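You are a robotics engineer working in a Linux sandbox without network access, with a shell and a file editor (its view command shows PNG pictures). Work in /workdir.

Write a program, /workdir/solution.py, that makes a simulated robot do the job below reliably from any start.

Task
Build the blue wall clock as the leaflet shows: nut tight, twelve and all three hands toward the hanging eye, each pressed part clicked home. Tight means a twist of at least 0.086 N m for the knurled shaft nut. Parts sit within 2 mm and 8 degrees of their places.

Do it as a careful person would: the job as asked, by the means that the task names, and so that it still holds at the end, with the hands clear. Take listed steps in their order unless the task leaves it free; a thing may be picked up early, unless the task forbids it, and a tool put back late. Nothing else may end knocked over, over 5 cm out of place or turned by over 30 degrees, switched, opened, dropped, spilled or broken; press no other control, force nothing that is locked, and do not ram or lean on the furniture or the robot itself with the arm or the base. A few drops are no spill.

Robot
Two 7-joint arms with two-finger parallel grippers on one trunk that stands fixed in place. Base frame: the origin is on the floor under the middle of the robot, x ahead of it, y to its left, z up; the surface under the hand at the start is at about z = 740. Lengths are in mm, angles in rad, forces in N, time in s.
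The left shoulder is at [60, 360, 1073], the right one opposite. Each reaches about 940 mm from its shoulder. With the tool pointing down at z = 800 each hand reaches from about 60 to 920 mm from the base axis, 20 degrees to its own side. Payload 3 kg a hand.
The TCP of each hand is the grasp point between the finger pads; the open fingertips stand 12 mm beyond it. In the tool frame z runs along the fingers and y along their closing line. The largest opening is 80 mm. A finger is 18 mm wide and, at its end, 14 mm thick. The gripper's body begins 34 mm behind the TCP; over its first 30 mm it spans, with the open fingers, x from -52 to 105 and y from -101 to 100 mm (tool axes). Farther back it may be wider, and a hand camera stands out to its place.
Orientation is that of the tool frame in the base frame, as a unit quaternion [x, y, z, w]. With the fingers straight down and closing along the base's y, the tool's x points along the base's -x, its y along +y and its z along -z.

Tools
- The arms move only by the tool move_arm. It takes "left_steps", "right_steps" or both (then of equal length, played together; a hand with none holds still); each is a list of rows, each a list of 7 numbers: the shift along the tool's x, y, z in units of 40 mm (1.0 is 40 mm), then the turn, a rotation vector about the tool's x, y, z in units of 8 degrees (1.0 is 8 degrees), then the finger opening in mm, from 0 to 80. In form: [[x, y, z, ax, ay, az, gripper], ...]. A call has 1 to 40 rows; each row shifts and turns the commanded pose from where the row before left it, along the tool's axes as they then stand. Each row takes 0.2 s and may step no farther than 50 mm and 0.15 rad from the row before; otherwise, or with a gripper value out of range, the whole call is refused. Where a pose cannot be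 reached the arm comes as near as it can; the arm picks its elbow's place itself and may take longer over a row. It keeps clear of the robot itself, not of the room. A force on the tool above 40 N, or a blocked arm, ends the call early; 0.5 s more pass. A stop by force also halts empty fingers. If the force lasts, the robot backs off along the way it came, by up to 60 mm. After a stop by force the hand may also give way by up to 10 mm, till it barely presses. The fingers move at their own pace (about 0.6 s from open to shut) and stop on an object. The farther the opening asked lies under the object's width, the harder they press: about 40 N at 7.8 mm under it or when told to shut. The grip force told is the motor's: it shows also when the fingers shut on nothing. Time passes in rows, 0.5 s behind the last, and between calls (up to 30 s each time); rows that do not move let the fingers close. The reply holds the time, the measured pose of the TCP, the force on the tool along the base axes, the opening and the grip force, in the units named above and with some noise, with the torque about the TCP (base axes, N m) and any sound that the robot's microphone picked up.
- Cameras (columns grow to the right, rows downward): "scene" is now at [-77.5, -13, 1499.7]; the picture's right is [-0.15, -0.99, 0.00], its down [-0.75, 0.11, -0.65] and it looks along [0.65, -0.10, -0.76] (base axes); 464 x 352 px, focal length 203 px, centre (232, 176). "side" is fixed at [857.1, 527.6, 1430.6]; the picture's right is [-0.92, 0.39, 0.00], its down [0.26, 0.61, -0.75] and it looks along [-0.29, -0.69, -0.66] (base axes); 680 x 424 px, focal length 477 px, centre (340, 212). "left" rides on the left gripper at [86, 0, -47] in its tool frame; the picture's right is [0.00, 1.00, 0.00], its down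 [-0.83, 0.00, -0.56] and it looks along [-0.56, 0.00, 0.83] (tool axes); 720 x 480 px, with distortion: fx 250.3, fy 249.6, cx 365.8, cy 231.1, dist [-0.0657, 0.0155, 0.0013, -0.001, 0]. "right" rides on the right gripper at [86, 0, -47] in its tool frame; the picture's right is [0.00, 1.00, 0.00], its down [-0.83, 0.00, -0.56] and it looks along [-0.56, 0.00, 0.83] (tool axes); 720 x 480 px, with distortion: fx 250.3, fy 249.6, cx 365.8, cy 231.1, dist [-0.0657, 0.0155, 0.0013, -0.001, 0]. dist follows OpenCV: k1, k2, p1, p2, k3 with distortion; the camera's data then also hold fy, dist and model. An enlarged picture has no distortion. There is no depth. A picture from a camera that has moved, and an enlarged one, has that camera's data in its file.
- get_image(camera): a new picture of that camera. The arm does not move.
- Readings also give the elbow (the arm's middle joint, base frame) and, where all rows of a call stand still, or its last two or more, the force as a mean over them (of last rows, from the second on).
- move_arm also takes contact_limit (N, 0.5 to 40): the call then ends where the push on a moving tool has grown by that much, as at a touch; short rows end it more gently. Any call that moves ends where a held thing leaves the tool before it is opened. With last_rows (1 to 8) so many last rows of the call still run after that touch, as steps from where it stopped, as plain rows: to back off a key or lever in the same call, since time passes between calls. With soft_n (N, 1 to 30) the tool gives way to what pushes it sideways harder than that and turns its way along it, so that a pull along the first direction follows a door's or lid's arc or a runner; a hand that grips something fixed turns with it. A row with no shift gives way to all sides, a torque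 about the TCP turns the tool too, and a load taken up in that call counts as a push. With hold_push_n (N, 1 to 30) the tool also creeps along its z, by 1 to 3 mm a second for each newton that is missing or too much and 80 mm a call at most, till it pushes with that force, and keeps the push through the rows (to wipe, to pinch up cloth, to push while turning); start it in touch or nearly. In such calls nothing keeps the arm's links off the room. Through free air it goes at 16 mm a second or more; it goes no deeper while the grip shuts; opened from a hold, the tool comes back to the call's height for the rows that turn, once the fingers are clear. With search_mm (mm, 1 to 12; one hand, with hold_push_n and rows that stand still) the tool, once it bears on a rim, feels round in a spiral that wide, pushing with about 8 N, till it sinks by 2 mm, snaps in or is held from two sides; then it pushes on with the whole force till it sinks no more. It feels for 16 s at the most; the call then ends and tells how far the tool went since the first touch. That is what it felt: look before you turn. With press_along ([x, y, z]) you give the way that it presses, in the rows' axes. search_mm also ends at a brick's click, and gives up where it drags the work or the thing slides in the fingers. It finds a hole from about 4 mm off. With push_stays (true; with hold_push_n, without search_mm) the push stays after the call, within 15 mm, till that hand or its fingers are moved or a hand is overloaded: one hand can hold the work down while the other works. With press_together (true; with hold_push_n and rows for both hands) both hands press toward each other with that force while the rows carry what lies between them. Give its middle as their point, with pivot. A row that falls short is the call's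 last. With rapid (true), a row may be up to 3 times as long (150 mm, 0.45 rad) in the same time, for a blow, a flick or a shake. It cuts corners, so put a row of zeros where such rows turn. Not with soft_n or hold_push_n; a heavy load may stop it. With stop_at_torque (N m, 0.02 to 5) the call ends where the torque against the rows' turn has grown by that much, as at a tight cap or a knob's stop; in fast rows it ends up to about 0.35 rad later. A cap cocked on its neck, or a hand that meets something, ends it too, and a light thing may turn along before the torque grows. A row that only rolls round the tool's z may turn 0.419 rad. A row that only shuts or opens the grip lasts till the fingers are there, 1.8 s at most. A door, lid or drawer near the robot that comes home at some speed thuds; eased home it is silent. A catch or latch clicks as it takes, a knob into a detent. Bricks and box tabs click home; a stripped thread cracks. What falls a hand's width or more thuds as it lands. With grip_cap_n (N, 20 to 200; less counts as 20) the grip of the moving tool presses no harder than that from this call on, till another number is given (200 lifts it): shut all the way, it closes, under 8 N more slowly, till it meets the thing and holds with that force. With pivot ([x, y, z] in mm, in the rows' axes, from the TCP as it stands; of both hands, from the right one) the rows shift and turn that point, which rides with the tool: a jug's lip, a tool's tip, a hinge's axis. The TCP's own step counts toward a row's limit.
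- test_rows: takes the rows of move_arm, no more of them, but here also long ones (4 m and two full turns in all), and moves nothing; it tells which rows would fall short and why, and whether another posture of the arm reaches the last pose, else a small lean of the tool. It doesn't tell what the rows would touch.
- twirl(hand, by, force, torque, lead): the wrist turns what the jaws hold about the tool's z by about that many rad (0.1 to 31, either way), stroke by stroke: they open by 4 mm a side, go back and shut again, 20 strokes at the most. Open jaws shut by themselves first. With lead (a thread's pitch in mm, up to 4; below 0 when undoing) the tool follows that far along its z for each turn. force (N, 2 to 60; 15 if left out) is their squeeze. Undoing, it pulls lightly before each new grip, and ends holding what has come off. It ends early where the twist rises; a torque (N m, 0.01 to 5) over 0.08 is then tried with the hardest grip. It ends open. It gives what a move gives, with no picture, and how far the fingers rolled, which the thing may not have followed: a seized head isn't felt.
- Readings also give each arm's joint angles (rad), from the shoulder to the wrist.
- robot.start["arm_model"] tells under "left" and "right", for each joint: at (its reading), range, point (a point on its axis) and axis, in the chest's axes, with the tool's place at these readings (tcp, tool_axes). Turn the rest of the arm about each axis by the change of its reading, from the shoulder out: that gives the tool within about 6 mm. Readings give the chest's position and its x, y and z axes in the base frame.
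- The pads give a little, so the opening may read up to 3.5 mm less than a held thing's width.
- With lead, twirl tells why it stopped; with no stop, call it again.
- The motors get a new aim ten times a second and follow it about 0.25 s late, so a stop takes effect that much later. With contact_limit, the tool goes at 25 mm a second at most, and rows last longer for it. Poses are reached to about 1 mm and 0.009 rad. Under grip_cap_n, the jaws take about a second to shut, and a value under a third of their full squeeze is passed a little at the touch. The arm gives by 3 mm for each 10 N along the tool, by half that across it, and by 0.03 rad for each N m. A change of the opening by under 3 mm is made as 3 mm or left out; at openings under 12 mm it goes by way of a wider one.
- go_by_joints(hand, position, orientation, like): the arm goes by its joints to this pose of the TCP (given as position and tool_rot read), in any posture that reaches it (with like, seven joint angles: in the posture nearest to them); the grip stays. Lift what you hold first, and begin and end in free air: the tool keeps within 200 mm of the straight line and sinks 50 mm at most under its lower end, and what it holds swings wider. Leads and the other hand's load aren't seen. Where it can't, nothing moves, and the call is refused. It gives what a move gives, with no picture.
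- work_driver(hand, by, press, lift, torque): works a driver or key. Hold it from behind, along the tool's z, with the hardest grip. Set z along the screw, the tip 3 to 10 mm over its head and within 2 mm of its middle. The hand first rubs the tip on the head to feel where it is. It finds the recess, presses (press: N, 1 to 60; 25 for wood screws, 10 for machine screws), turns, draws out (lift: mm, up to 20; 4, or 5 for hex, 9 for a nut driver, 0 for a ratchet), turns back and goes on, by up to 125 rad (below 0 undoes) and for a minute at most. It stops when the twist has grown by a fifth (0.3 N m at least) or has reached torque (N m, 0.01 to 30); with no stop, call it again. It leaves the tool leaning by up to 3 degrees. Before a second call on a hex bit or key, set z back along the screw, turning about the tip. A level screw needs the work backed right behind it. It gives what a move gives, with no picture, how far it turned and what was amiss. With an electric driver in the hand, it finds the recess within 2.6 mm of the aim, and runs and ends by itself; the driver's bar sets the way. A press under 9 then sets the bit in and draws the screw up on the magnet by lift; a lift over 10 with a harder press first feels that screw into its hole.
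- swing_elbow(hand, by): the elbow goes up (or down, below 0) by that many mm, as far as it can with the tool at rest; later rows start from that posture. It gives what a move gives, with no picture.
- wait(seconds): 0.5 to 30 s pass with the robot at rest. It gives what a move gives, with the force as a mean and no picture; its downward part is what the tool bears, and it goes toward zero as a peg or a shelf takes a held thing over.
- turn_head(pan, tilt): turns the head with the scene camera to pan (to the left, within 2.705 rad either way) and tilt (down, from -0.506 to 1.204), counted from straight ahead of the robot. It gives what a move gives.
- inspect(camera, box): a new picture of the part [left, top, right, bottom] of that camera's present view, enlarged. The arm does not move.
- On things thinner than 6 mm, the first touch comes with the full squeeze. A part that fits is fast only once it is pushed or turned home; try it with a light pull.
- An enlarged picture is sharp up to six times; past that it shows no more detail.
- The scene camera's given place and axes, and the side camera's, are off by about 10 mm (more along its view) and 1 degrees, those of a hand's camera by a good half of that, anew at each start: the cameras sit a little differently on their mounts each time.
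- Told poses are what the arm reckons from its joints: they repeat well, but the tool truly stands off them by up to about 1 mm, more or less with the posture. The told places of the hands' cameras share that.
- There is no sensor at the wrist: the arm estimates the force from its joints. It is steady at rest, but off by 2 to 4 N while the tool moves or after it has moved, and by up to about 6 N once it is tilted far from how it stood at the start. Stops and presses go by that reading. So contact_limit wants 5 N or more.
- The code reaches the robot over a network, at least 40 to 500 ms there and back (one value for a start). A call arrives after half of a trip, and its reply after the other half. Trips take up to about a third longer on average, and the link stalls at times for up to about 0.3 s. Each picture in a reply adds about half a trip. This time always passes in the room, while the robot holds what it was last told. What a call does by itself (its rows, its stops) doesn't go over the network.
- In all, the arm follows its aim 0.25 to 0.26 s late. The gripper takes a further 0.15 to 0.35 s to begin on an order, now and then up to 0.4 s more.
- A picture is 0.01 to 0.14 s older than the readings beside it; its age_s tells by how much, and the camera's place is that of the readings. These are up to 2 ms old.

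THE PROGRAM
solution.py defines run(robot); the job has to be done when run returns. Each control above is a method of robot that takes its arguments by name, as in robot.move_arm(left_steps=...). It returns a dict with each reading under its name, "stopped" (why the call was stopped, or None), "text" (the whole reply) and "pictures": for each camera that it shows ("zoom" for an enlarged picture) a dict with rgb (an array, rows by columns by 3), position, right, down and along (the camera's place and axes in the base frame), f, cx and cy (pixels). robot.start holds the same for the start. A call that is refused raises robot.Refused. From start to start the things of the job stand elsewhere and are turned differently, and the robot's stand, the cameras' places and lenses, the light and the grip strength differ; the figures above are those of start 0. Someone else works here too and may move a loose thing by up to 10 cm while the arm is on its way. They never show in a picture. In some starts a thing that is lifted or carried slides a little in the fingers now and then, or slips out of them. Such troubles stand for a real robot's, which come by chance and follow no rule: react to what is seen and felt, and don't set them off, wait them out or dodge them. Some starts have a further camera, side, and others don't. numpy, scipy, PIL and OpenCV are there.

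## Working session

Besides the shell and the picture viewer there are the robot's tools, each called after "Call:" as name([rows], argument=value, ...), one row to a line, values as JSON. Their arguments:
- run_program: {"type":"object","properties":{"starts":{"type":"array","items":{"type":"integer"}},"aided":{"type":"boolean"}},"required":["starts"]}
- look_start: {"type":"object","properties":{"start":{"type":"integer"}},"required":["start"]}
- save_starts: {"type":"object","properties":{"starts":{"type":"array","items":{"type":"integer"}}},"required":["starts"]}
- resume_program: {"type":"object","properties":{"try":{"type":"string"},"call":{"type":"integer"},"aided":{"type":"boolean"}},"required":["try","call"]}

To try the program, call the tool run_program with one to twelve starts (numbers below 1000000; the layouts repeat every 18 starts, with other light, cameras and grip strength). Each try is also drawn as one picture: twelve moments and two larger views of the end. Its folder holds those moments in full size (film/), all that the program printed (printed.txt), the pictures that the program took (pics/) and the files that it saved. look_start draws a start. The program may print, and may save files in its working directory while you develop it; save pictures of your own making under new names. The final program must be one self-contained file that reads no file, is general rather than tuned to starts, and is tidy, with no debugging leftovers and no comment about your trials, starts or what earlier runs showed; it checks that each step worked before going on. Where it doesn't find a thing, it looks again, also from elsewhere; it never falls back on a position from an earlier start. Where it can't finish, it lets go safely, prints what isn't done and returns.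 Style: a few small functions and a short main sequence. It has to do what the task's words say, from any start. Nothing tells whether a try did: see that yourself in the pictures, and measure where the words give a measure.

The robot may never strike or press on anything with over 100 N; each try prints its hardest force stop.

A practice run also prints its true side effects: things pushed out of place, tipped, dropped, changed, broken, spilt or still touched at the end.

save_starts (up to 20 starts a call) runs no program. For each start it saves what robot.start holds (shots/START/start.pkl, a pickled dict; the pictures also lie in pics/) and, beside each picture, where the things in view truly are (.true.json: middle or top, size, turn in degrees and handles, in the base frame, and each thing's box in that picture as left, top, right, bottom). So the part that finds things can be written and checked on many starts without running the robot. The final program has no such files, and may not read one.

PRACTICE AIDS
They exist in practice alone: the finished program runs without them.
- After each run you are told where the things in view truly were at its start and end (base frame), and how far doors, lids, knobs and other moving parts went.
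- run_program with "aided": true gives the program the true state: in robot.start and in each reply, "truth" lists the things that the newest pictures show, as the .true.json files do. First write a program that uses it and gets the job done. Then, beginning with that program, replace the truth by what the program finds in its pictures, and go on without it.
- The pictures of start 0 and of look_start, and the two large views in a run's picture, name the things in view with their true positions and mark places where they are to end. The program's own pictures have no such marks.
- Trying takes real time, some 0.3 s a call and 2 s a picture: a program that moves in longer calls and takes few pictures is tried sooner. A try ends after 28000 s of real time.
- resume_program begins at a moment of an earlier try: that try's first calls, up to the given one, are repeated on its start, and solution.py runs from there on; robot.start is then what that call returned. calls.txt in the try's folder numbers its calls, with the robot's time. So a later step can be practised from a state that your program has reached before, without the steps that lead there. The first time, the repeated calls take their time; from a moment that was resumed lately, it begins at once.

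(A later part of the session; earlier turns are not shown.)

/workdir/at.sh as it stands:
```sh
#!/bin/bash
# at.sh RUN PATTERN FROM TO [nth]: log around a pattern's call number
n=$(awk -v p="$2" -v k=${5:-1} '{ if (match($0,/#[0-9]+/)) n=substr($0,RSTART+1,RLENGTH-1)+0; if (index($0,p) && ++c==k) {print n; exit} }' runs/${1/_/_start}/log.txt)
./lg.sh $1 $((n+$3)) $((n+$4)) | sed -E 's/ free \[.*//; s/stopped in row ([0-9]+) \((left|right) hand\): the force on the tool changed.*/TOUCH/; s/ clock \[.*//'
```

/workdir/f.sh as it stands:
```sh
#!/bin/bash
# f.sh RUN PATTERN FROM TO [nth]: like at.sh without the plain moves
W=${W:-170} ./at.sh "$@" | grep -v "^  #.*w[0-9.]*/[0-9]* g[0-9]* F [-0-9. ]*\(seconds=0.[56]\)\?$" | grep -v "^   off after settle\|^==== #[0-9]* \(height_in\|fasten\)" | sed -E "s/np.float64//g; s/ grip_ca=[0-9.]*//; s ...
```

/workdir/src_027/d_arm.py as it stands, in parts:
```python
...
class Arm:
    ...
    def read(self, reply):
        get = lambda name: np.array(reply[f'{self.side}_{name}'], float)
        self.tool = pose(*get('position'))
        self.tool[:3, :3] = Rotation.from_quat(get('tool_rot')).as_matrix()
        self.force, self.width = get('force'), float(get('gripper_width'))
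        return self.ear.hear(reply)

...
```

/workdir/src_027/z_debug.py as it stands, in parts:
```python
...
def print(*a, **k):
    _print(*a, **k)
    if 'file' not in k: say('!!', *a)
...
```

```bash
cd /workdir && python3 - <<'E'
import re,glob
for f in sorted(glob.glob('runs/027_start*/log.txt'))[:12]:
    L=open(f).read().split('\n')
    k=0
    for i,l in enumerate(L):
        if re.match(r'==== #\d+ hand_over',l) and k<2:
            k+=1
            out=[]
            for m in L[i+1:i+22]:
                if m.startswith('===='): break
                g=re.match(r'  #(\d+) t\S+ (\w) \[(\S+) (\S+) (\S+) \| (\S+) (\S+) (\S+)\] w(\S+) .* Q(\S+)',m)
                if g and abs(abs(float(g[4]))-170)<5 and (not out or out[-1][:1]!=g[2] ) : out.append(g[2]+' '+g[10])
            if f[-11:-8] in ('504','507','508','511'): print(f[-11:-8],l[5:32],' | '.join(out))
E
grep -h -c "hand_over" runs/02[4-7]*/log.txt | paste -sd+ | bc; python3 - <<'E'
import re,glob,collections
R=collections.Counter()
for f in sorted(glob.glob('/workdir/runs/02[4-7]_start*/log.txt')):
    L=open(f).read().split('\n')
    for i,l in enumerate(L):
        g=re.match(r'==== #\d+ hand_over (\w+)',l)
        if g:
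            ws=[re.search(r' w(\S+)/(\d+) .*grip_ca',m) for m in L[i+1:i+16]]
            ws=[w for w in ws if w]
            op=[re.search(r' w(\S+)/(\d+) .*contact',m) for m in L[i+1:i+16]]
            op=[w for w in op if w]
            if ws and op: R[g[1],op[0][2],ws[0][1]]+=1
for k in sorted(R): print(k,R[k])
E
```

```text
504 #523 hand_over stud at 3 cl r 0.1,-0.1,0.3,2.7,0.1,0.6,-1.1 | l 0.6,-0.1,-0.2,2.7,-0.0,0.6,-1.1 | r 0.1,-0.1,0.3,2.7,0.1,0.6,-1.2 | l 0.7,-0.1,-0.2,2.7,-0.1,0.6,-1.1
504 #540 hand_over stud at 3 cl l 0.9,-0.1,-0.4,2.7,-0.1,0.6,-1.0 | r 0.2,-0.1,0.2,2.7,0.1,0.6,-1.1 | l 0.9,-0.1,-0.4,2.7,-0.1,0.6,-1.0 | r 0.3,-0.1,0.2,2.7,0.0,0.6,-1.1
507 #500 hand_over stud at 3 cl l 0.3,-0.1,0.2,2.7,0.0,0.6,-1.1 | r 0.7,-0.1,-0.2,2.7,-0.0,0.6,-1.1 | l 0.3,-0.1,0.2,2.7,0.0,0.6,-1.1 | r 0.7,-0.1,-0.3,2.7,-0.1,0.6,-1.0
508 #563 hand_over stud at 12 c r 0.4,-0.1,0.0,2.7,0.0,0.6,-1.1 | l 0.3,-0.1,0.2,2.7,0.0,0.6,-1.1 | r 0.4,-0.1,0.0,2.7,0.0,0.6,-1.1 | l 0.3,-0.1,0.2,2.7,0.0,0.6,-1.1
508 #580 hand_over stud at 12 c l 0.6,-0.1,-0.1,2.7,-0.0,0.6,-1.1
511 #550 hand_over stud at 9 cl l 0.1,-0.1,0.3,2.7,0.1,0.6,-1.1 | r 0.5,-0.1,-0.0,2.7,-0.0,0.6,-1.1 | l 0.1,-0.1,0.3,2.7,0.1,0.6,-1.2 | r 0.5,-0.1,-0.0,2.7,-0.0,0.6,-1.1
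511 #566 hand_over stud at 9 cl r 0.1,-0.1,0.4,2.7,0.1,0.6,-1.2 | l 0.6,-0.1,-0.1,2.7,-0.0,0.6,-1.1 | r 0.1,-0.1,0.4,2.7,0.1,0.6,-1.2 | l 0.7,-0.1,-0.2,2.7,-0.0,0.6,-1.1
('short', '20', '6.5') 1
('short', '20', '6.6') 2
('stud', '14', '0.0') 8
('stud', '14', '0.7') 2
('stud', '14', '1.3') 1
('stud', '14', '1.4') 2
('stud', '14', '1.5') 4
('stud', '14', '1.6') 3
('stud', '14', '1.7') 1
('stud', '14', '1.9') 2
('stud', '14', '2.0') 1
('stud', '22', '9.1') 1
('stud', '22', '9.3') 3
('stud', '22', '9.4') 3
('stud', '22', '9.6') 13
('stud', '22', '9.7') 1
('sweep', '20', '0.3') 1
('sweep', '20', '0.4') 1bash: bc: command not found
```

View /workdir/runs/027_start514/film.png

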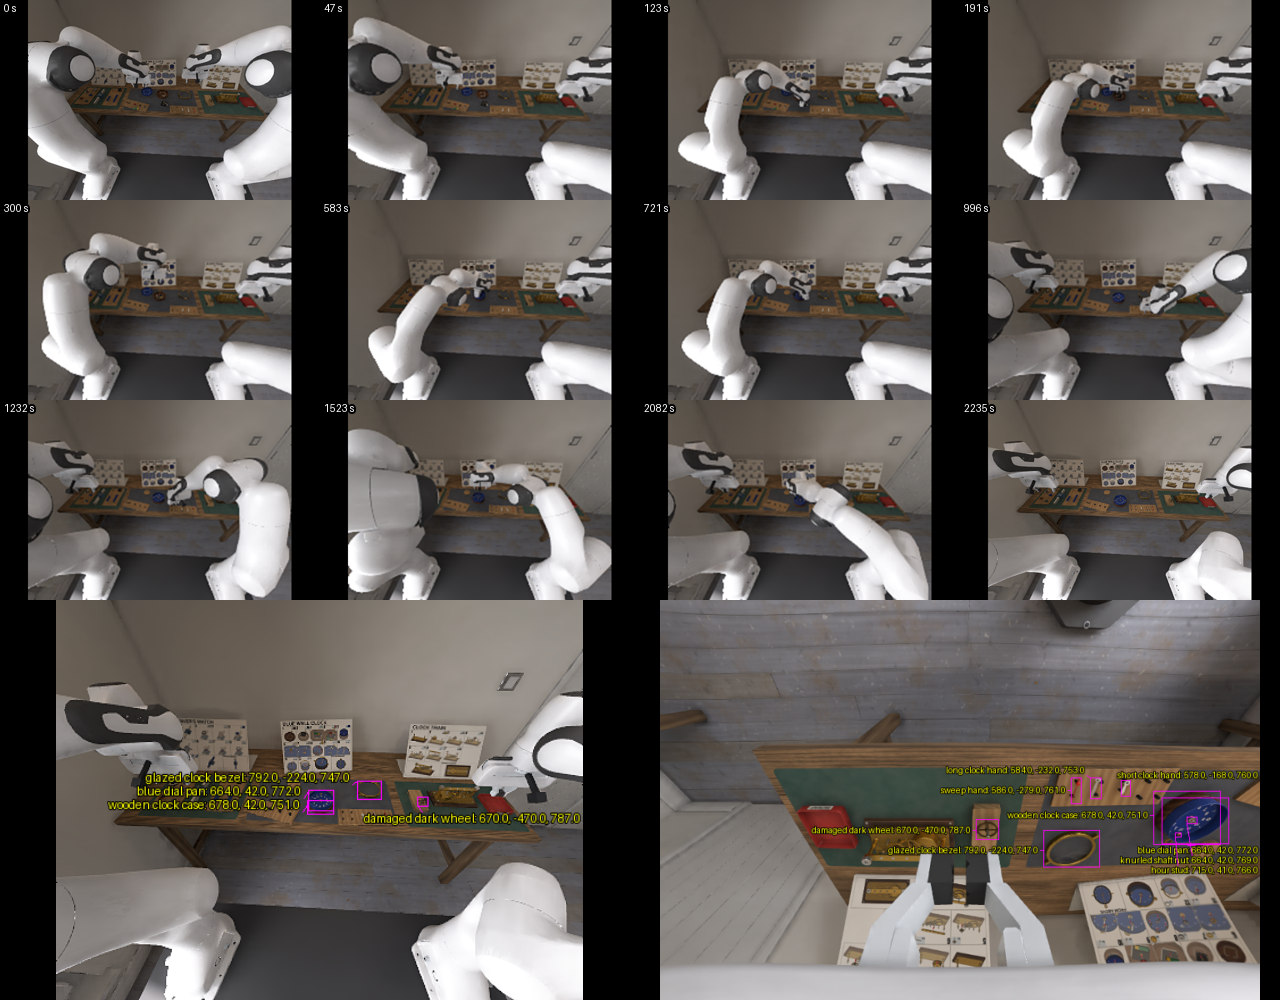

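```bash
cd /workdir && W=160 ./f.sh 027_506 "rubber washer: injected" -1 150 | grep -v "^likely\|see_clock" | head -100
```

```text
==== #169 insert rubber washer
INJECT drop at row 8 of 11
!! rubber washer: injected
==== #170 recover rubber washer
   truth [('rubber shaft washer', [640.0, 234.0, 746.0], -25.0, 180), ('brass shaft washer', [473.0, 333.0, 760.0], -97.0, 0)]
see#176 height_in_seat rubber washer [685.75 210.51 773.39 | 85.2] q0.1 d[-1.0 -0.07 4.72 | -0.0]
see#179 height_in_seat rubber washer [686.62 212.33 773.42 | 85.3] q0.07 d[0.97 -0.86 4.65 | 0.0]
   check z inf
==== #179 push rubber washer
  #185 l [686.2 211.6 774.6 | -5.0] w11.0/11 g0 F -0.2 0.2 2.1 contact=6 | TOUCH
   tips after lower [0.32 -0.48 0.13 | -90.3]
see#189 height_in_seat rubber washer [685.1 210.63 774.28 | 85.3] q0.07 d[-1.08 0.94 5.75 | 0.0]
see#192 height_in_seat rubber washer [687.16 211.16 773.85 | 85.2] q0.07 d[-0.99 -1.06 4.73 | 0.0]
   check z inf
!! rubber washer: it is not seen in its seat
==== #192 recover rubber washer
see#201 seek rubber washer [639.76 233.02 746.68 | 1.0 -9.8 -5.7] q1.0 d[0.78 1.56 -13.32 | 1.0 -9.8 -5.7]
==== #201 draw_out rubber washer
  #206 l [639.4 221.2 762.5 | -0.2] w0.0/0 g22 F -1.2 -0.1 1.7 contact=6 | TOUCH
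  #207 l [640.4 205.7 762.4 | -0.2] w0.0/0 g21 F -1.4 4.0 3.9 hold_pu=5
see#215 seek rubber washer [639.96 229.01 747.87 | 0.0 -29.6 -0.9] q0.81 d[3.19 -0.01 -12.13 | 0.0 -29.6 -0.9]
==== #215 draw_out rubber washer
  #219 l [639.6 218.1 761.5 | -0.3] w0.0/0 g20 F -3.5 0.7 3.5 contact=6
  #220 l [640.1 200.8 759.2 | -0.3] w0.0/0 g21 F 1.6 0.6 3.8 hold_pu=5
see#227 seek rubber washer [642.39 226.05 744.74 | -0.1 -25.8 0.7] q0.83 d[3.44 0.04 -15.26 | -0.1 -25.8 0.7]
   truth [('rubber shaft washer', [642.0, 227.0, 746.0], -26.0, 180), ('brass shaft washer', [473.0, 333.0, 760.0], -97.0, 0)]
==== #229 grab rubber washer
see#231 sight_up rubber washer [642.49 227.19 747.05 | -137.9 2.5 -1.0] q0.93 d[-1.6 -0.05 2.03 | -0.8 -16.9 -18.1]
see#233 sight_up rubber washer [642.64 226.87 746.11 | -137.9 -0.9 0.6] q0.5 d[0.14 0.35 -0.93 | -0.0 -3.4 1.5]
!! rubber washer: it lies otherwise than thought
==== #233 recover rubber washer
see#242 seek rubber washer [642.05 226.18 747.33 | 0.0 -30.0 -0.0] q0.83 d[2.5 -0.09 -12.67 | 0.0 -30.0 -0.0]
==== #242 draw_out rubber washer
  #247 l [645.7 214.4 762.4 | -179.8] w0.0/0 g12 F 0.0 0.0 1.7 contact=6 | TOUCH
  #248 l [646.4 198.7 762.5 | -179.8 0.1 -0.5] w0.0/0 g11 F -0.5 2.4 2.3 hold_pu=5
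see#255 seek rubber washer [642.46 221.26 746.71 | -0.0 -29.7 -1.4] q0.83 d[3.41 0.08 -13.29 | -0.0 -29.7 -1.4]
==== #255 draw_out rubber washer
  #260 l [641.5 210.9 759.5 | -0.0] w0.0/0 g29 F -0.8 0.1 1.9 contact=6 | TOUCH
  #261 l [642.2 195.9 759.1 | 0.1 -0.0 0.6] w0.0/0 g30 F -3.2 4.4 5.7 hold_pu=5
see#269 seek rubber washer [643.67 213.61 745.57 | -0.0 -26.6 -0.3] q0.98 d[3.21 0.35 -14.43 | -0.0 -26.6 -0.3]
   truth [('rubber shaft washer', [644.0, 214.0, 746.0], -25.0, 180), ('brass shaft washer', [473.0, 333.0, 760.0], -97.0, 0)]
==== #271 grab rubber washer
see#273 sight_up rubber washer [643.83 213.61 746.47 | 73.3 2.7 0.3] q0.98 d[0.14 -0.53 0.73 | 1.2 9.5 26.1]
see#275 sight_up rubber washer [644.17 213.94 745.61 | 73.3] q0.81 d[0.46 -0.23 -0.84 | 0.0 -2.8 0.1]
!! rubber washer: it lies otherwise than thought
==== #275 recover rubber washer
see#284 seek rubber washer [643.6 213.5 747.12 | 0.1 -29.5 1.0] q1.0 d[2.65 0.74 -12.88 | 0.1 -29.5 1.0]
==== #284 draw_out rubber washer
  #289 l [647.4 202.5 762.5 | 179.8] w0.0/0 g17 F -0.8 -0.6 1.8 contact=6 | TOUCH
  #290 l [647.7 187.8 762.5 | 179.9] w0.0/0 g17 F -0.8 4.9 4.9 hold_pu=5
see#298 seek rubber washer [643.77 209.99 745.19 | -0.0 1.9 0.3] q0.98 d[3.18 0.49 -14.81 | -0.0 1.9 0.3]
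==== #298 draw_out rubber washer
  #303 l [643.2 198.7 759.6 | -0.1] w0.0/0 g30 F -0.7 1.3 0.4 contact=6 | TOUCH
  #304 l [647.1 192.9 759.5 | 0.0] w0.0/0 g30 F -4.0 2.7 4.8 hold_pu=5
see#312 seek rubber washer [647.16 206.98 745.2 | -0.0 1.9 -0.3] q0.95 d[3.39 -0.02 -14.8 | -0.0 1.9 -0.3]
   truth [('rubber shaft washer', [648.0, 208.0, 746.0], -22.0, 180), ('brass shaft washer', [473.0, 333.0, 760.0], -97.0, 0)]
==== #314 grab rubber washer
see#316 sight_up rubber washer [647.64 207.17 746.71 | 75.0 2.9 -0.1] q0.95 d[0.29 -0.36 1.53 | -0.0 2.1 -1.8]
see#318 sight_up rubber washer [647.47 206.75 746.56 | 75.0] q0.79 d[-0.45 0.05 -0.17 | -0.0 -3.0 0.1]
  #320 l [649.6 206.2 775.1 | 74.9 0.1 0.6] w30.1/30 g0 F 0.3 -0.6 3.8  | stopped in row 1 (left hand): the force on the tool passed its limit at 47 N (the read
```

```bash
cd /workdir && W=170 ./f.sh 027_504 "short hand: the fingers did not" -10 16 | grep -v "^likely\|see_clock" | head -40; W=170 ./f.sh 027_511 "short hand: the fingers did not" -16 16 | grep -v "^likely\|see_clock" | head -40
```

```text
==== #655 grab short hand
see#657 sight_up short hand [529.47 -224.11 761.91 | -79.0] q1.0 d[0.54 2.95 0.02 | -0.3]
see#659 sight_up short hand [528.65 -224.84 762.15 | -78.9] q0.95 d[0.57 -0.95 0.24 | 0.1]
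  #661 r [528.3 -225.0 773.2 | 11.4] w24.4/24 g0 F -0.2 -0.3 0.7 contact=8
  #662 r [528.4 -224.9 774.1 | 11.4] w0.0/0 g31 F 1.1 -1.4 -0.3 | stopped in row 1 (right hand): the force on the tool passed its limit at 40 N (the reading
!! short hand: the fingers did not close on it
==== #663 recover short hand
   truth [('short clock hand', [544.0, -223.0, 760.0], -76.0, 0), ('long clock hand', [564.0, -275.0, 760.0], -77.0, 0), ('sweep hand', [571.0, -330.0, 761.0], -78.0, 0)]
==== #669 grab short hand
see#671 sight_up short hand [529.6 -226.44 761.98 | -76.6] q1.0 d[1.75 0.68 -0.23 | 2.2]
see#673 sight_up short hand [529.07 -227.03 762.42 | -76.6] q0.97 d[0.45 -0.65 0.44 | 0.1]
  #675 r [529.0 -227.0 771.9 | 13.2] w24.0/24 g0 F 1.2 -1.0 0.4 contact=8
  #676 r [528.9 -227.1 771.9 | 13.2] w10.3/0 g45 F 1.1 -1.0 0.5
   grabbed [529.45 -226.94 762.06 | -76.5] cost 1053 right
hand#678 short hand [0.1 0.01 -10.61 | -89.0] q0.82 was [0.55 -0.03 -9.84 | -89.8]
==== #679 insert short hand
see#646 seek short hand [488.33 -51.46 739.14 | -103.0 -10.9 6.4] q0.95 d[1.24 2.27 -20.86 | -3.0 -10.9 6.4]
see#648 sight_up short hand [486.55 -51.63 743.28 | -103.3 -11.3 -6.2] q0.76 d[1.33 -1.25 4.12 | -0.2 -0.5 -12.6]
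see#650 sight_up short hand [486.71 -49.76 744.2 | -104.3 0.1 -4.8] q0.85 d[-1.64 -0.41 1.23 | 0.2 11.4 1.3]
   truth [('short clock hand', [500.0, -54.0, 741.0], 77.0, 176), ('long clock hand', [402.0, -195.0, 760.0], -86.0, 0), ('sweep hand', [403.0, -250.0, 761.0], -86.0, 0)]
==== #650 grab short hand
see#652 sight_up short hand [486.78 -51.02 742.77 | -103.1 -2.0 -2.5] q0.81 d[1.0 0.3 -1.03 | 0.9]
see#654 sight_up short hand [486.69 -51.2 741.85 | -102.6 -2.0 -2.5] q0.66 d[-0.16 -0.01 0.93 | -0.5]
  #656 l [488.0 -50.6 755.5 | -13.1 2.8 -1.8] w23.9/24 g0 F -0.8 -0.1 -0.7 contact=8 | TOUCH
  #657 l [488.0 -50.6 755.8 | -13.1 2.8 -1.8] w0.0/0 g28 F -1.4 -0.1 -0.2
!! short hand: the fingers did not close on it
==== #658 recover short hand
see#665 seek short hand [488.75 -54.24 734.73 | -94.4 7.7 10.3] q0.87 d[0.28 4.97 -25.27 | 5.6 7.7 10.3]
see#667 sight_up short hand [486.13 -54.04 743.21 | -95.3 -11.8 -7.0] q0.76 d[-1.13 -1.08 8.74 | 2.7 -19.4 -17.8]
see#669 sight_up short hand [486.46 -52.32 744.5 | -96.3 0.3 -4.8] q0.85 d[-1.44 -0.03 1.63 | 0.4 12.1 2.1]
   truth [('short clock hand', [501.0, -55.0, 741.0], 85.0, 176), ('long clock hand', [402.0, -195.0, 760.0], -86.0, 0), ('sweep hand', [403.0, -250.0, 761.0], -86.0, 0)]
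==== #669 grab short hand
see#671 sight_up short hand [486.13 -53.73 742.99 | -94.9 -1.2 -2.8] q0.82 d[0.5 -0.07 -0.61 | 0.5]
see#673 sight_up short hand [486.33 -53.38 742.48 | -94.8 -1.2 -2.8] q0.66 d[0.38 0.19 0.49 | -0.1]
```

```bash
cd /workdir && W=150 ./f.sh 027_513 "stud at 6: it is not seen" 0 125 | grep -v "^likely\|see_clock\|truth" | head -70
```

```text
see#602 height_in_seat stud at 6 [641.2 17.75 765.5 | 97.3] q0.29 d[0.02 0.44 -4.25 | -0.0]
   check z inf
!! stud at 6: it is not seen in its seat
==== #602 recover stud at 6
see#611 seek stud at 6 [659.18 16.99 769.25 | 120.1 48.8 -6.5] q0.88 d[-2.57 0.51 9.25 | 120.1 48.8 -6.5]
see#613 sight_up stud at 6 [659.56 15.74 771.2 | 121.9 49.0 -5.5] q0.97 d[-2.31 0.26 0.36 | 1.2]
see#615 sight_up stud at 6 [659.11 15.61 771.51 | 105.8 49.5 -13.0] q0.94 d[-0.15 0.42 0.34 | -10.2 2.6 4.5]
==== #615 draw_out stud at 6
  #620 l [660.4 15.7 788.1 | -29.7] w0.0/0 g29 F -0.6 0.9 -1.3 contact=6 | TOUCH
   tips after lower [-4.19 -18.44 8.0 | -126.9]
  #621 l [656.3 22.9 787.8 | -29.7] w0.0/0 g28 F -1.7 1.7 7.3 hold_pu=5
see#629 seek stud at 6 [658.1 18.95 767.3 | 135.1 89.9 16.7] q0.95 d[-3.43 2.21 7.3 | 135.1 89.9 16.7]
see#631 sight_up stud at 6 [657.32 19.09 770.97 | 39.7 89.1 -78.8] q0.89 d[-3.66 0.62 0.5 | -0.9]
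see#633 sight_up stud at 6 [657.41 19.3 770.76 | 29.7 87.3 -88.9] q0.94 d[0.21 -0.17 0.15 | -1.8]
==== #633 draw_out stud at 6
  #639 r [657.5 19.0 789.1 | 30.1] w0.0/0 g26 F -0.2 1.7 2.4 contact=6 | TOUCH
   tips after lower [-0.44 -15.83 8.83 | -67.2]
  #640 r [661.3 11.7 789.2 | 30.1] w0.0/0 g26 F -0.6 1.3 4.2 hold_pu=5
see#647 seek stud at 6 [662.23 15.21 769.54 | 120.2 49.2 0.9] q0.96 d[-3.28 -0.86 9.54 | 120.2 49.2 0.9]
see#649 sight_up stud at 6 [660.17 15.54 772.42 | 119.3 49.3 0.7] q0.95 d[-1.32 1.66 2.86 | -0.6]
see#651 sight_up stud at 6 [660.7 14.71 773.13 | 119.3 50.1 0.7] q0.89 d[-1.18 -0.06 -0.29 | -0.0 0.9 0.0]
==== #651 grab stud at 6
see#653 sight_up stud at 6 [660.51 15.54 772.3 | 79.5 42.0 -28.7] q0.91 d[0.18 -0.21 -0.23 | 0.0]
see#655 sight_up stud at 6 [660.23 15.52 773.43 | 79.5 42.0 -28.7] q0.97 d[-0.81 -0.15 0.82 | 0.0]
  #657 r [659.1 21.9 780.2 | -80.5] w20.6/20 g0 F 0.3 1.4 1.1 contact=8
   tips after lower [2.49 -16.7 -0.74 | -177.7]
  #658 r [659.3 22.0 781.0 | -80.5] w9.4/0 g37 F -0.4 1.9 0.5
   grabbed [660.2 15.78 773.64 | 79.5 42.0 -28.7] cost 1020 right
hand#660 stud at 6 [6.24 -0.1 -8.04 | 159.9 41.9 -28.9] q0.96 was [6.17 -0.1 -7.38 | 159.9 41.8 -28.8]
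==== #661 hand_over stud at 6
  #668 l [424.7 20.9 940.8 | -89.0 -42.4 14.1] w13.6/14 g1 F 0.1 0.7 0.3 contact=6 | TOUCH
  #669 l [424.5 21.0 940.9 | -89.0 -42.4 14.1] w0.0/0 g29 F 0.8 -0.2 -0.8
  #674 l [419.8 520.7 1080.6 | -0.1] w24.1/24 g0 F -2.2 1.4 0.4 UNWIND
  #677 r [419.6 -520.4 1079.7 | 0.0] w9.4/0 g37 F -0.1 1.3 0.1 UNWIND
!! stud at 6: the fingers did not close on it
==== #677 recover stud at 6
  #682 r [661.2 21.3 780.9 | -80.8] w9.4/0 g37 F 0.2 1.2 1.0 contact=6 | TOUCH
   off after lower [-4.61 -18.76 3.93 | -18.0 42.1 -28.7]
==== #685 grab stud at 6
see#687 sight_up stud at 6 [662.28 14.12 772.31 | 79.5 42.0 -28.7] q0.91 d[-0.03 -1.18 -2.73 | 0.0]
see#689 sight_up stud at 6 [662.15 14.81 772.42 | 79.5 42.0 -28.7] q0.98 d[0.41 -0.03 0.58 | 0.0]
  #692 r [661.6 20.3 784.4 | -80.2 -0.2 0.5] w20.6/20 g0 F 0.0 1.0 0.5 contact=8 | TOUCH
   tips after lower [0.57 -19.03 3.46 | -177.3 -0.2 0.5]
!! stud at 6: the fingers do not get down beside it
==== #692 recover stud at 6
see#701 seek stud at 6 [663.49 14.1 772.0 | 120.3 48.8 2.7] q0.93 d[-4.79 -0.9 12.0 | 120.3 48.8 2.7]
see#703 sight_up stud at 6 [661.95 15.18 772.66 | 121.6 49.1 3.5] q0.96 d[0.62 0.87 1.69 | 0.8]
see#705 sight_up stud at 6 [662.39 14.31 772.74 | 118.2 50.1 0.9] q0.88 d[-0.69 0.04 -0.69 | -2.2 0.9 -0.1]
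==== #705 grab stud at 6
see#707 sight_up stud at 6 [662.9 14.07 772.53 | 98.1 47.6 -14.1] q0.97 d[-1.29 -0.64 -0.86 | 0.0]
see#709 sight_up stud at 6 [662.53 14.54 772.86 | 98.1 47.6 -14.1] q0.92 d[0.11 0.15 0.66 | -0.0]
  #711 r [661.5 20.0 785.0 | -71.4] w19.9/20 g0 F 0.3 0.4 1.1 contact=8 | TOUCH
   tips after lower [0.13 -18.69 3.86 | -168.6]
!! stud at 6: the fingers do not get down beside it
==== #711 recover stud at 6
see#720 seek stud at 6 [662.92 14.12 772.42 | 120.3 49.1 2.4] q0.92 d[-4.98 -0.91 12.42 | 120.3 49.1 2.4]
see#722 sight_up stud at 6 [662.04 14.62 771.61 | 119.5 49.2 1.8] q0.97 d[1.19 0.51 0.1 | -0.5]
see#724 sight_up stud at 6 [662.88 13.97 772.28 | 117.0 50.1 -0.0] q0.89 d[-1.15 -0.42 -0.29 | -1.6 0.9 0.1]
==== #724 draw_out stud at 6
```

```bash
cd /workdir && cat ed.py && cat mock3.py | head -60 && grep -n "advance\|MEETING\|grip.opening" mock*.py src/*.py | cut -c1-170
```

```text
def sub(f,a,b,n=1):
    f='/workdir/src/'+[x for x in __import__('os').listdir('/workdir/src') if x.startswith(f)][0]
    s=open(f).read(); assert s.count(a)>=1,(f,a); assert n==0 or s.count(a)==n,(f,a,s.count(a)); open(f,'w').write(s.replace(a,b))
"""kinematic dry run with a little world: slips, fallen parts"""
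import sys, pickle, json, glob, time, random, traceback
from lib import *
import lib
from mock2 import things, true_poses
G=lib.__dict__
class Robot:
    class Refused(Exception): pass
    def __init__(s,k):
        s.start=pickle.load(open(f'/workdir/shots/{k}/start.pkl','rb')); s.r={a:b for a,b in s.start.items() if a!='pictures'}; s.r.update(text='',stopped=None); s.t=0; s.n=0; s.w={'left':0,'right':0}; s.bad=set(); s.slip=None
    def wait(s,seconds): return dict(s.r)
    def go_by_joints(s,hand,position,orientation,like):
        json.dumps([position,orientation,like]); s.r[hand+'_position']=np.array(position); s.r[hand+'_tool_rot']=orientation; return dict(s.r)
    def move_arm(s,**kw):
        s.t+=.7; s.n+=1; json.dumps(kw)
        for h in('left','right'):
            rows=kw.get(h+'_steps',[]); assert len(rows)<=40
            cut=random.randrange(len(rows)) if rows and s.slip and len(rows)>3 and norm(np.sum(rows,0)[:3])>1 else None
            for i,row in enumerate(rows):
                assert norm(row[:3])<=1.25 and (norm(row[3:6])*8<=8.59 or not any(row[:5]) and row[5]<3) and 0<=row[6]<=80,row
                q=Rot.from_quat(s.r[h+'_tool_rot']); p=s.r[h+'_position']=np.array(s.r[h+'_position'])+q.apply(np.array(row[:3])*40)
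                q=q*Rot.from_rotvec(np.radians(np.array(row[3:6])*8)); s.r[h+'_tool_rot']=q.as_quat(); s.r[h+'_gripper_width']=max(row[6],s.w[h]); s.t+=.2
                if q.as_matrix()[2,2]<-.9:
                    sp=norm(p[:2]-[60,360 if h=='left' else -360])
                    if sp>800 or math.hypot(sp-88,p[2]-866)<205: s.bad.add((h[0],int(sp/10)*10,'>'.join(f.name for f in traceback.extract_stack()[-7:-3])))
                if i==cut:
                    f=s.slip; s.slip=None; f(p); s.w[h]=0; s.r[h+'_gripper_width']=0
                    return dict(s.r,text='left the tool',stopped='left')
        return dict(s.r,text='heard: snap' if 'search_mm' in kw or 'contact_limit' in kw else '')
def trial(k,seed,p):
    random.seed(seed); BB=[None]; bi=G.setdefault('_bi',Bench.__init__); Bench.__init__=lambda s,r:(BB.__setitem__(0,s),bi(s,r))[1]
    T=things(k); R=Robot(k); out=[]; spin=[0]; W={}
    def seek(arm,part,near,free=lambda p:1):
        part.view=None
        arm.travel(arm.near(tool_down((*near[:2], TABLE + 270), 0) @ pose(pitch=15), 640))
        c=[m for m in ([W[part.name]] if part.name in W else true_poses(T,part)) if free(m)]
        if not c: raise Stuck('unseen '+part.name)
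        return c[0]
    def see(arm,part,guess,within,turn=5,variants=0,depth=0,side=2):
        assert not(part.name in('case','movement') and BB[0].dial.inside),part.name
        if turn==40: spin[0]+=1; guess=guess@pose(yaw=35 if spin[0]<31 else -10)
        q=0.1 if part.name in W and depth and norm((W[part.name]-guess)[:2,3])>within+3 else 1
        return raised(guess,2-depth if depth else 0),q,(type('V',(),dict(eye=(arm.tool@arm.mount)[:3,3])),None)
    d0=G.setdefault('_dn',G['draw_nearer']); h0=G.setdefault('_ho',G['hand_over']); t0=G.setdefault('_take',Arm.take); r0=G.setdefault('_grip',Arm.grip)
    def fall(part):
        def f(at):
            n=part.name.split()[0]; lean=random.choice({'stud':[180,90,49],'short':[0,180],'long':[0,180],'sweep':[0,180]}.get(n,[0]))
            z=TABLE+{'stud':4,'battery':7,'dial':4}.get(n,1.4)
            W[part.name]=pose(at[0]+random.uniform(-15,15),at[1]+random.uniform(-15,15),z+25*(norm(at[:2]-BB[0].case.pose[:2,3])<60),random.uniform(0,360),lean); out.append(f'[{n} {lean}]')
        return f
    def take(self,part,grip):
        R.w[self.side]=grip.width; t0(self,part,grip); W.pop(part.name,0)
        out.append(f'{part.name[:3]}{self.side[0].upper()}')
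        if random.random()<p and not part.inside: R.slip=fall(part)
    def grip(self,opening,**kw):
        if opening>R.w[self.side]: R.w[self.side]=0
        elif 'grip_cap_n' in kw and not R.w[self.side]: R.w[self.side]=16.3
        if opening>10 and self is BB[0].arm: R.slip=None
        r0(self,opening,**kw)
    def dn(b,s): out.append(f'DRAG'); d0(b,s)
src/d_arm.py:11:MEETING = 430.0, 0.0, TABLE + 180
src/d_arm.py:116:        self.lift(max(0.0, MEETING[2] - self.tool[2, 3]))
src/d_arm.py:123:        return tool_down(np.add(MEETING, (0, 170 * self.hand, 0)), -90 * self.hand)
src/d_arm.py:198:            self.grip(opening)
src/e_bench.py:139:    ways = np.outer((-1, 1), np.arange(grip.width / 2 + 3, grip.opening / 2 + 16, 2)).flat
src/e_bench.py:275:            faults = min(1, in_the_way(tool, obstacles, grip.width, grip.opening)) + part.failures_at(tool) / 2
src/e_bench.py:276:            cost = arm.effort(tool) + grip.opening + 8 * (arm is not self.arm) + 20 * slant_of(first @ grip.pose)
src/f_steps.py:17:    arm.opening = float(grip.opening)
src/f_steps.py:67:        hits = min(in_the_way(end, obstacles, grip.width, grip.opening + 4) for end in ends)
src/f_steps.py:127:    giver.move(tool_down(MEETING, yaw_of(giver.tool)) @ pose(pitch=-90))
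src/f_steps.py:130:    taker.opening = float(grip.opening)
src/f_steps.py:328:def advance(bench, part):
src/f_steps.py:350:                advance(bench, part)
```

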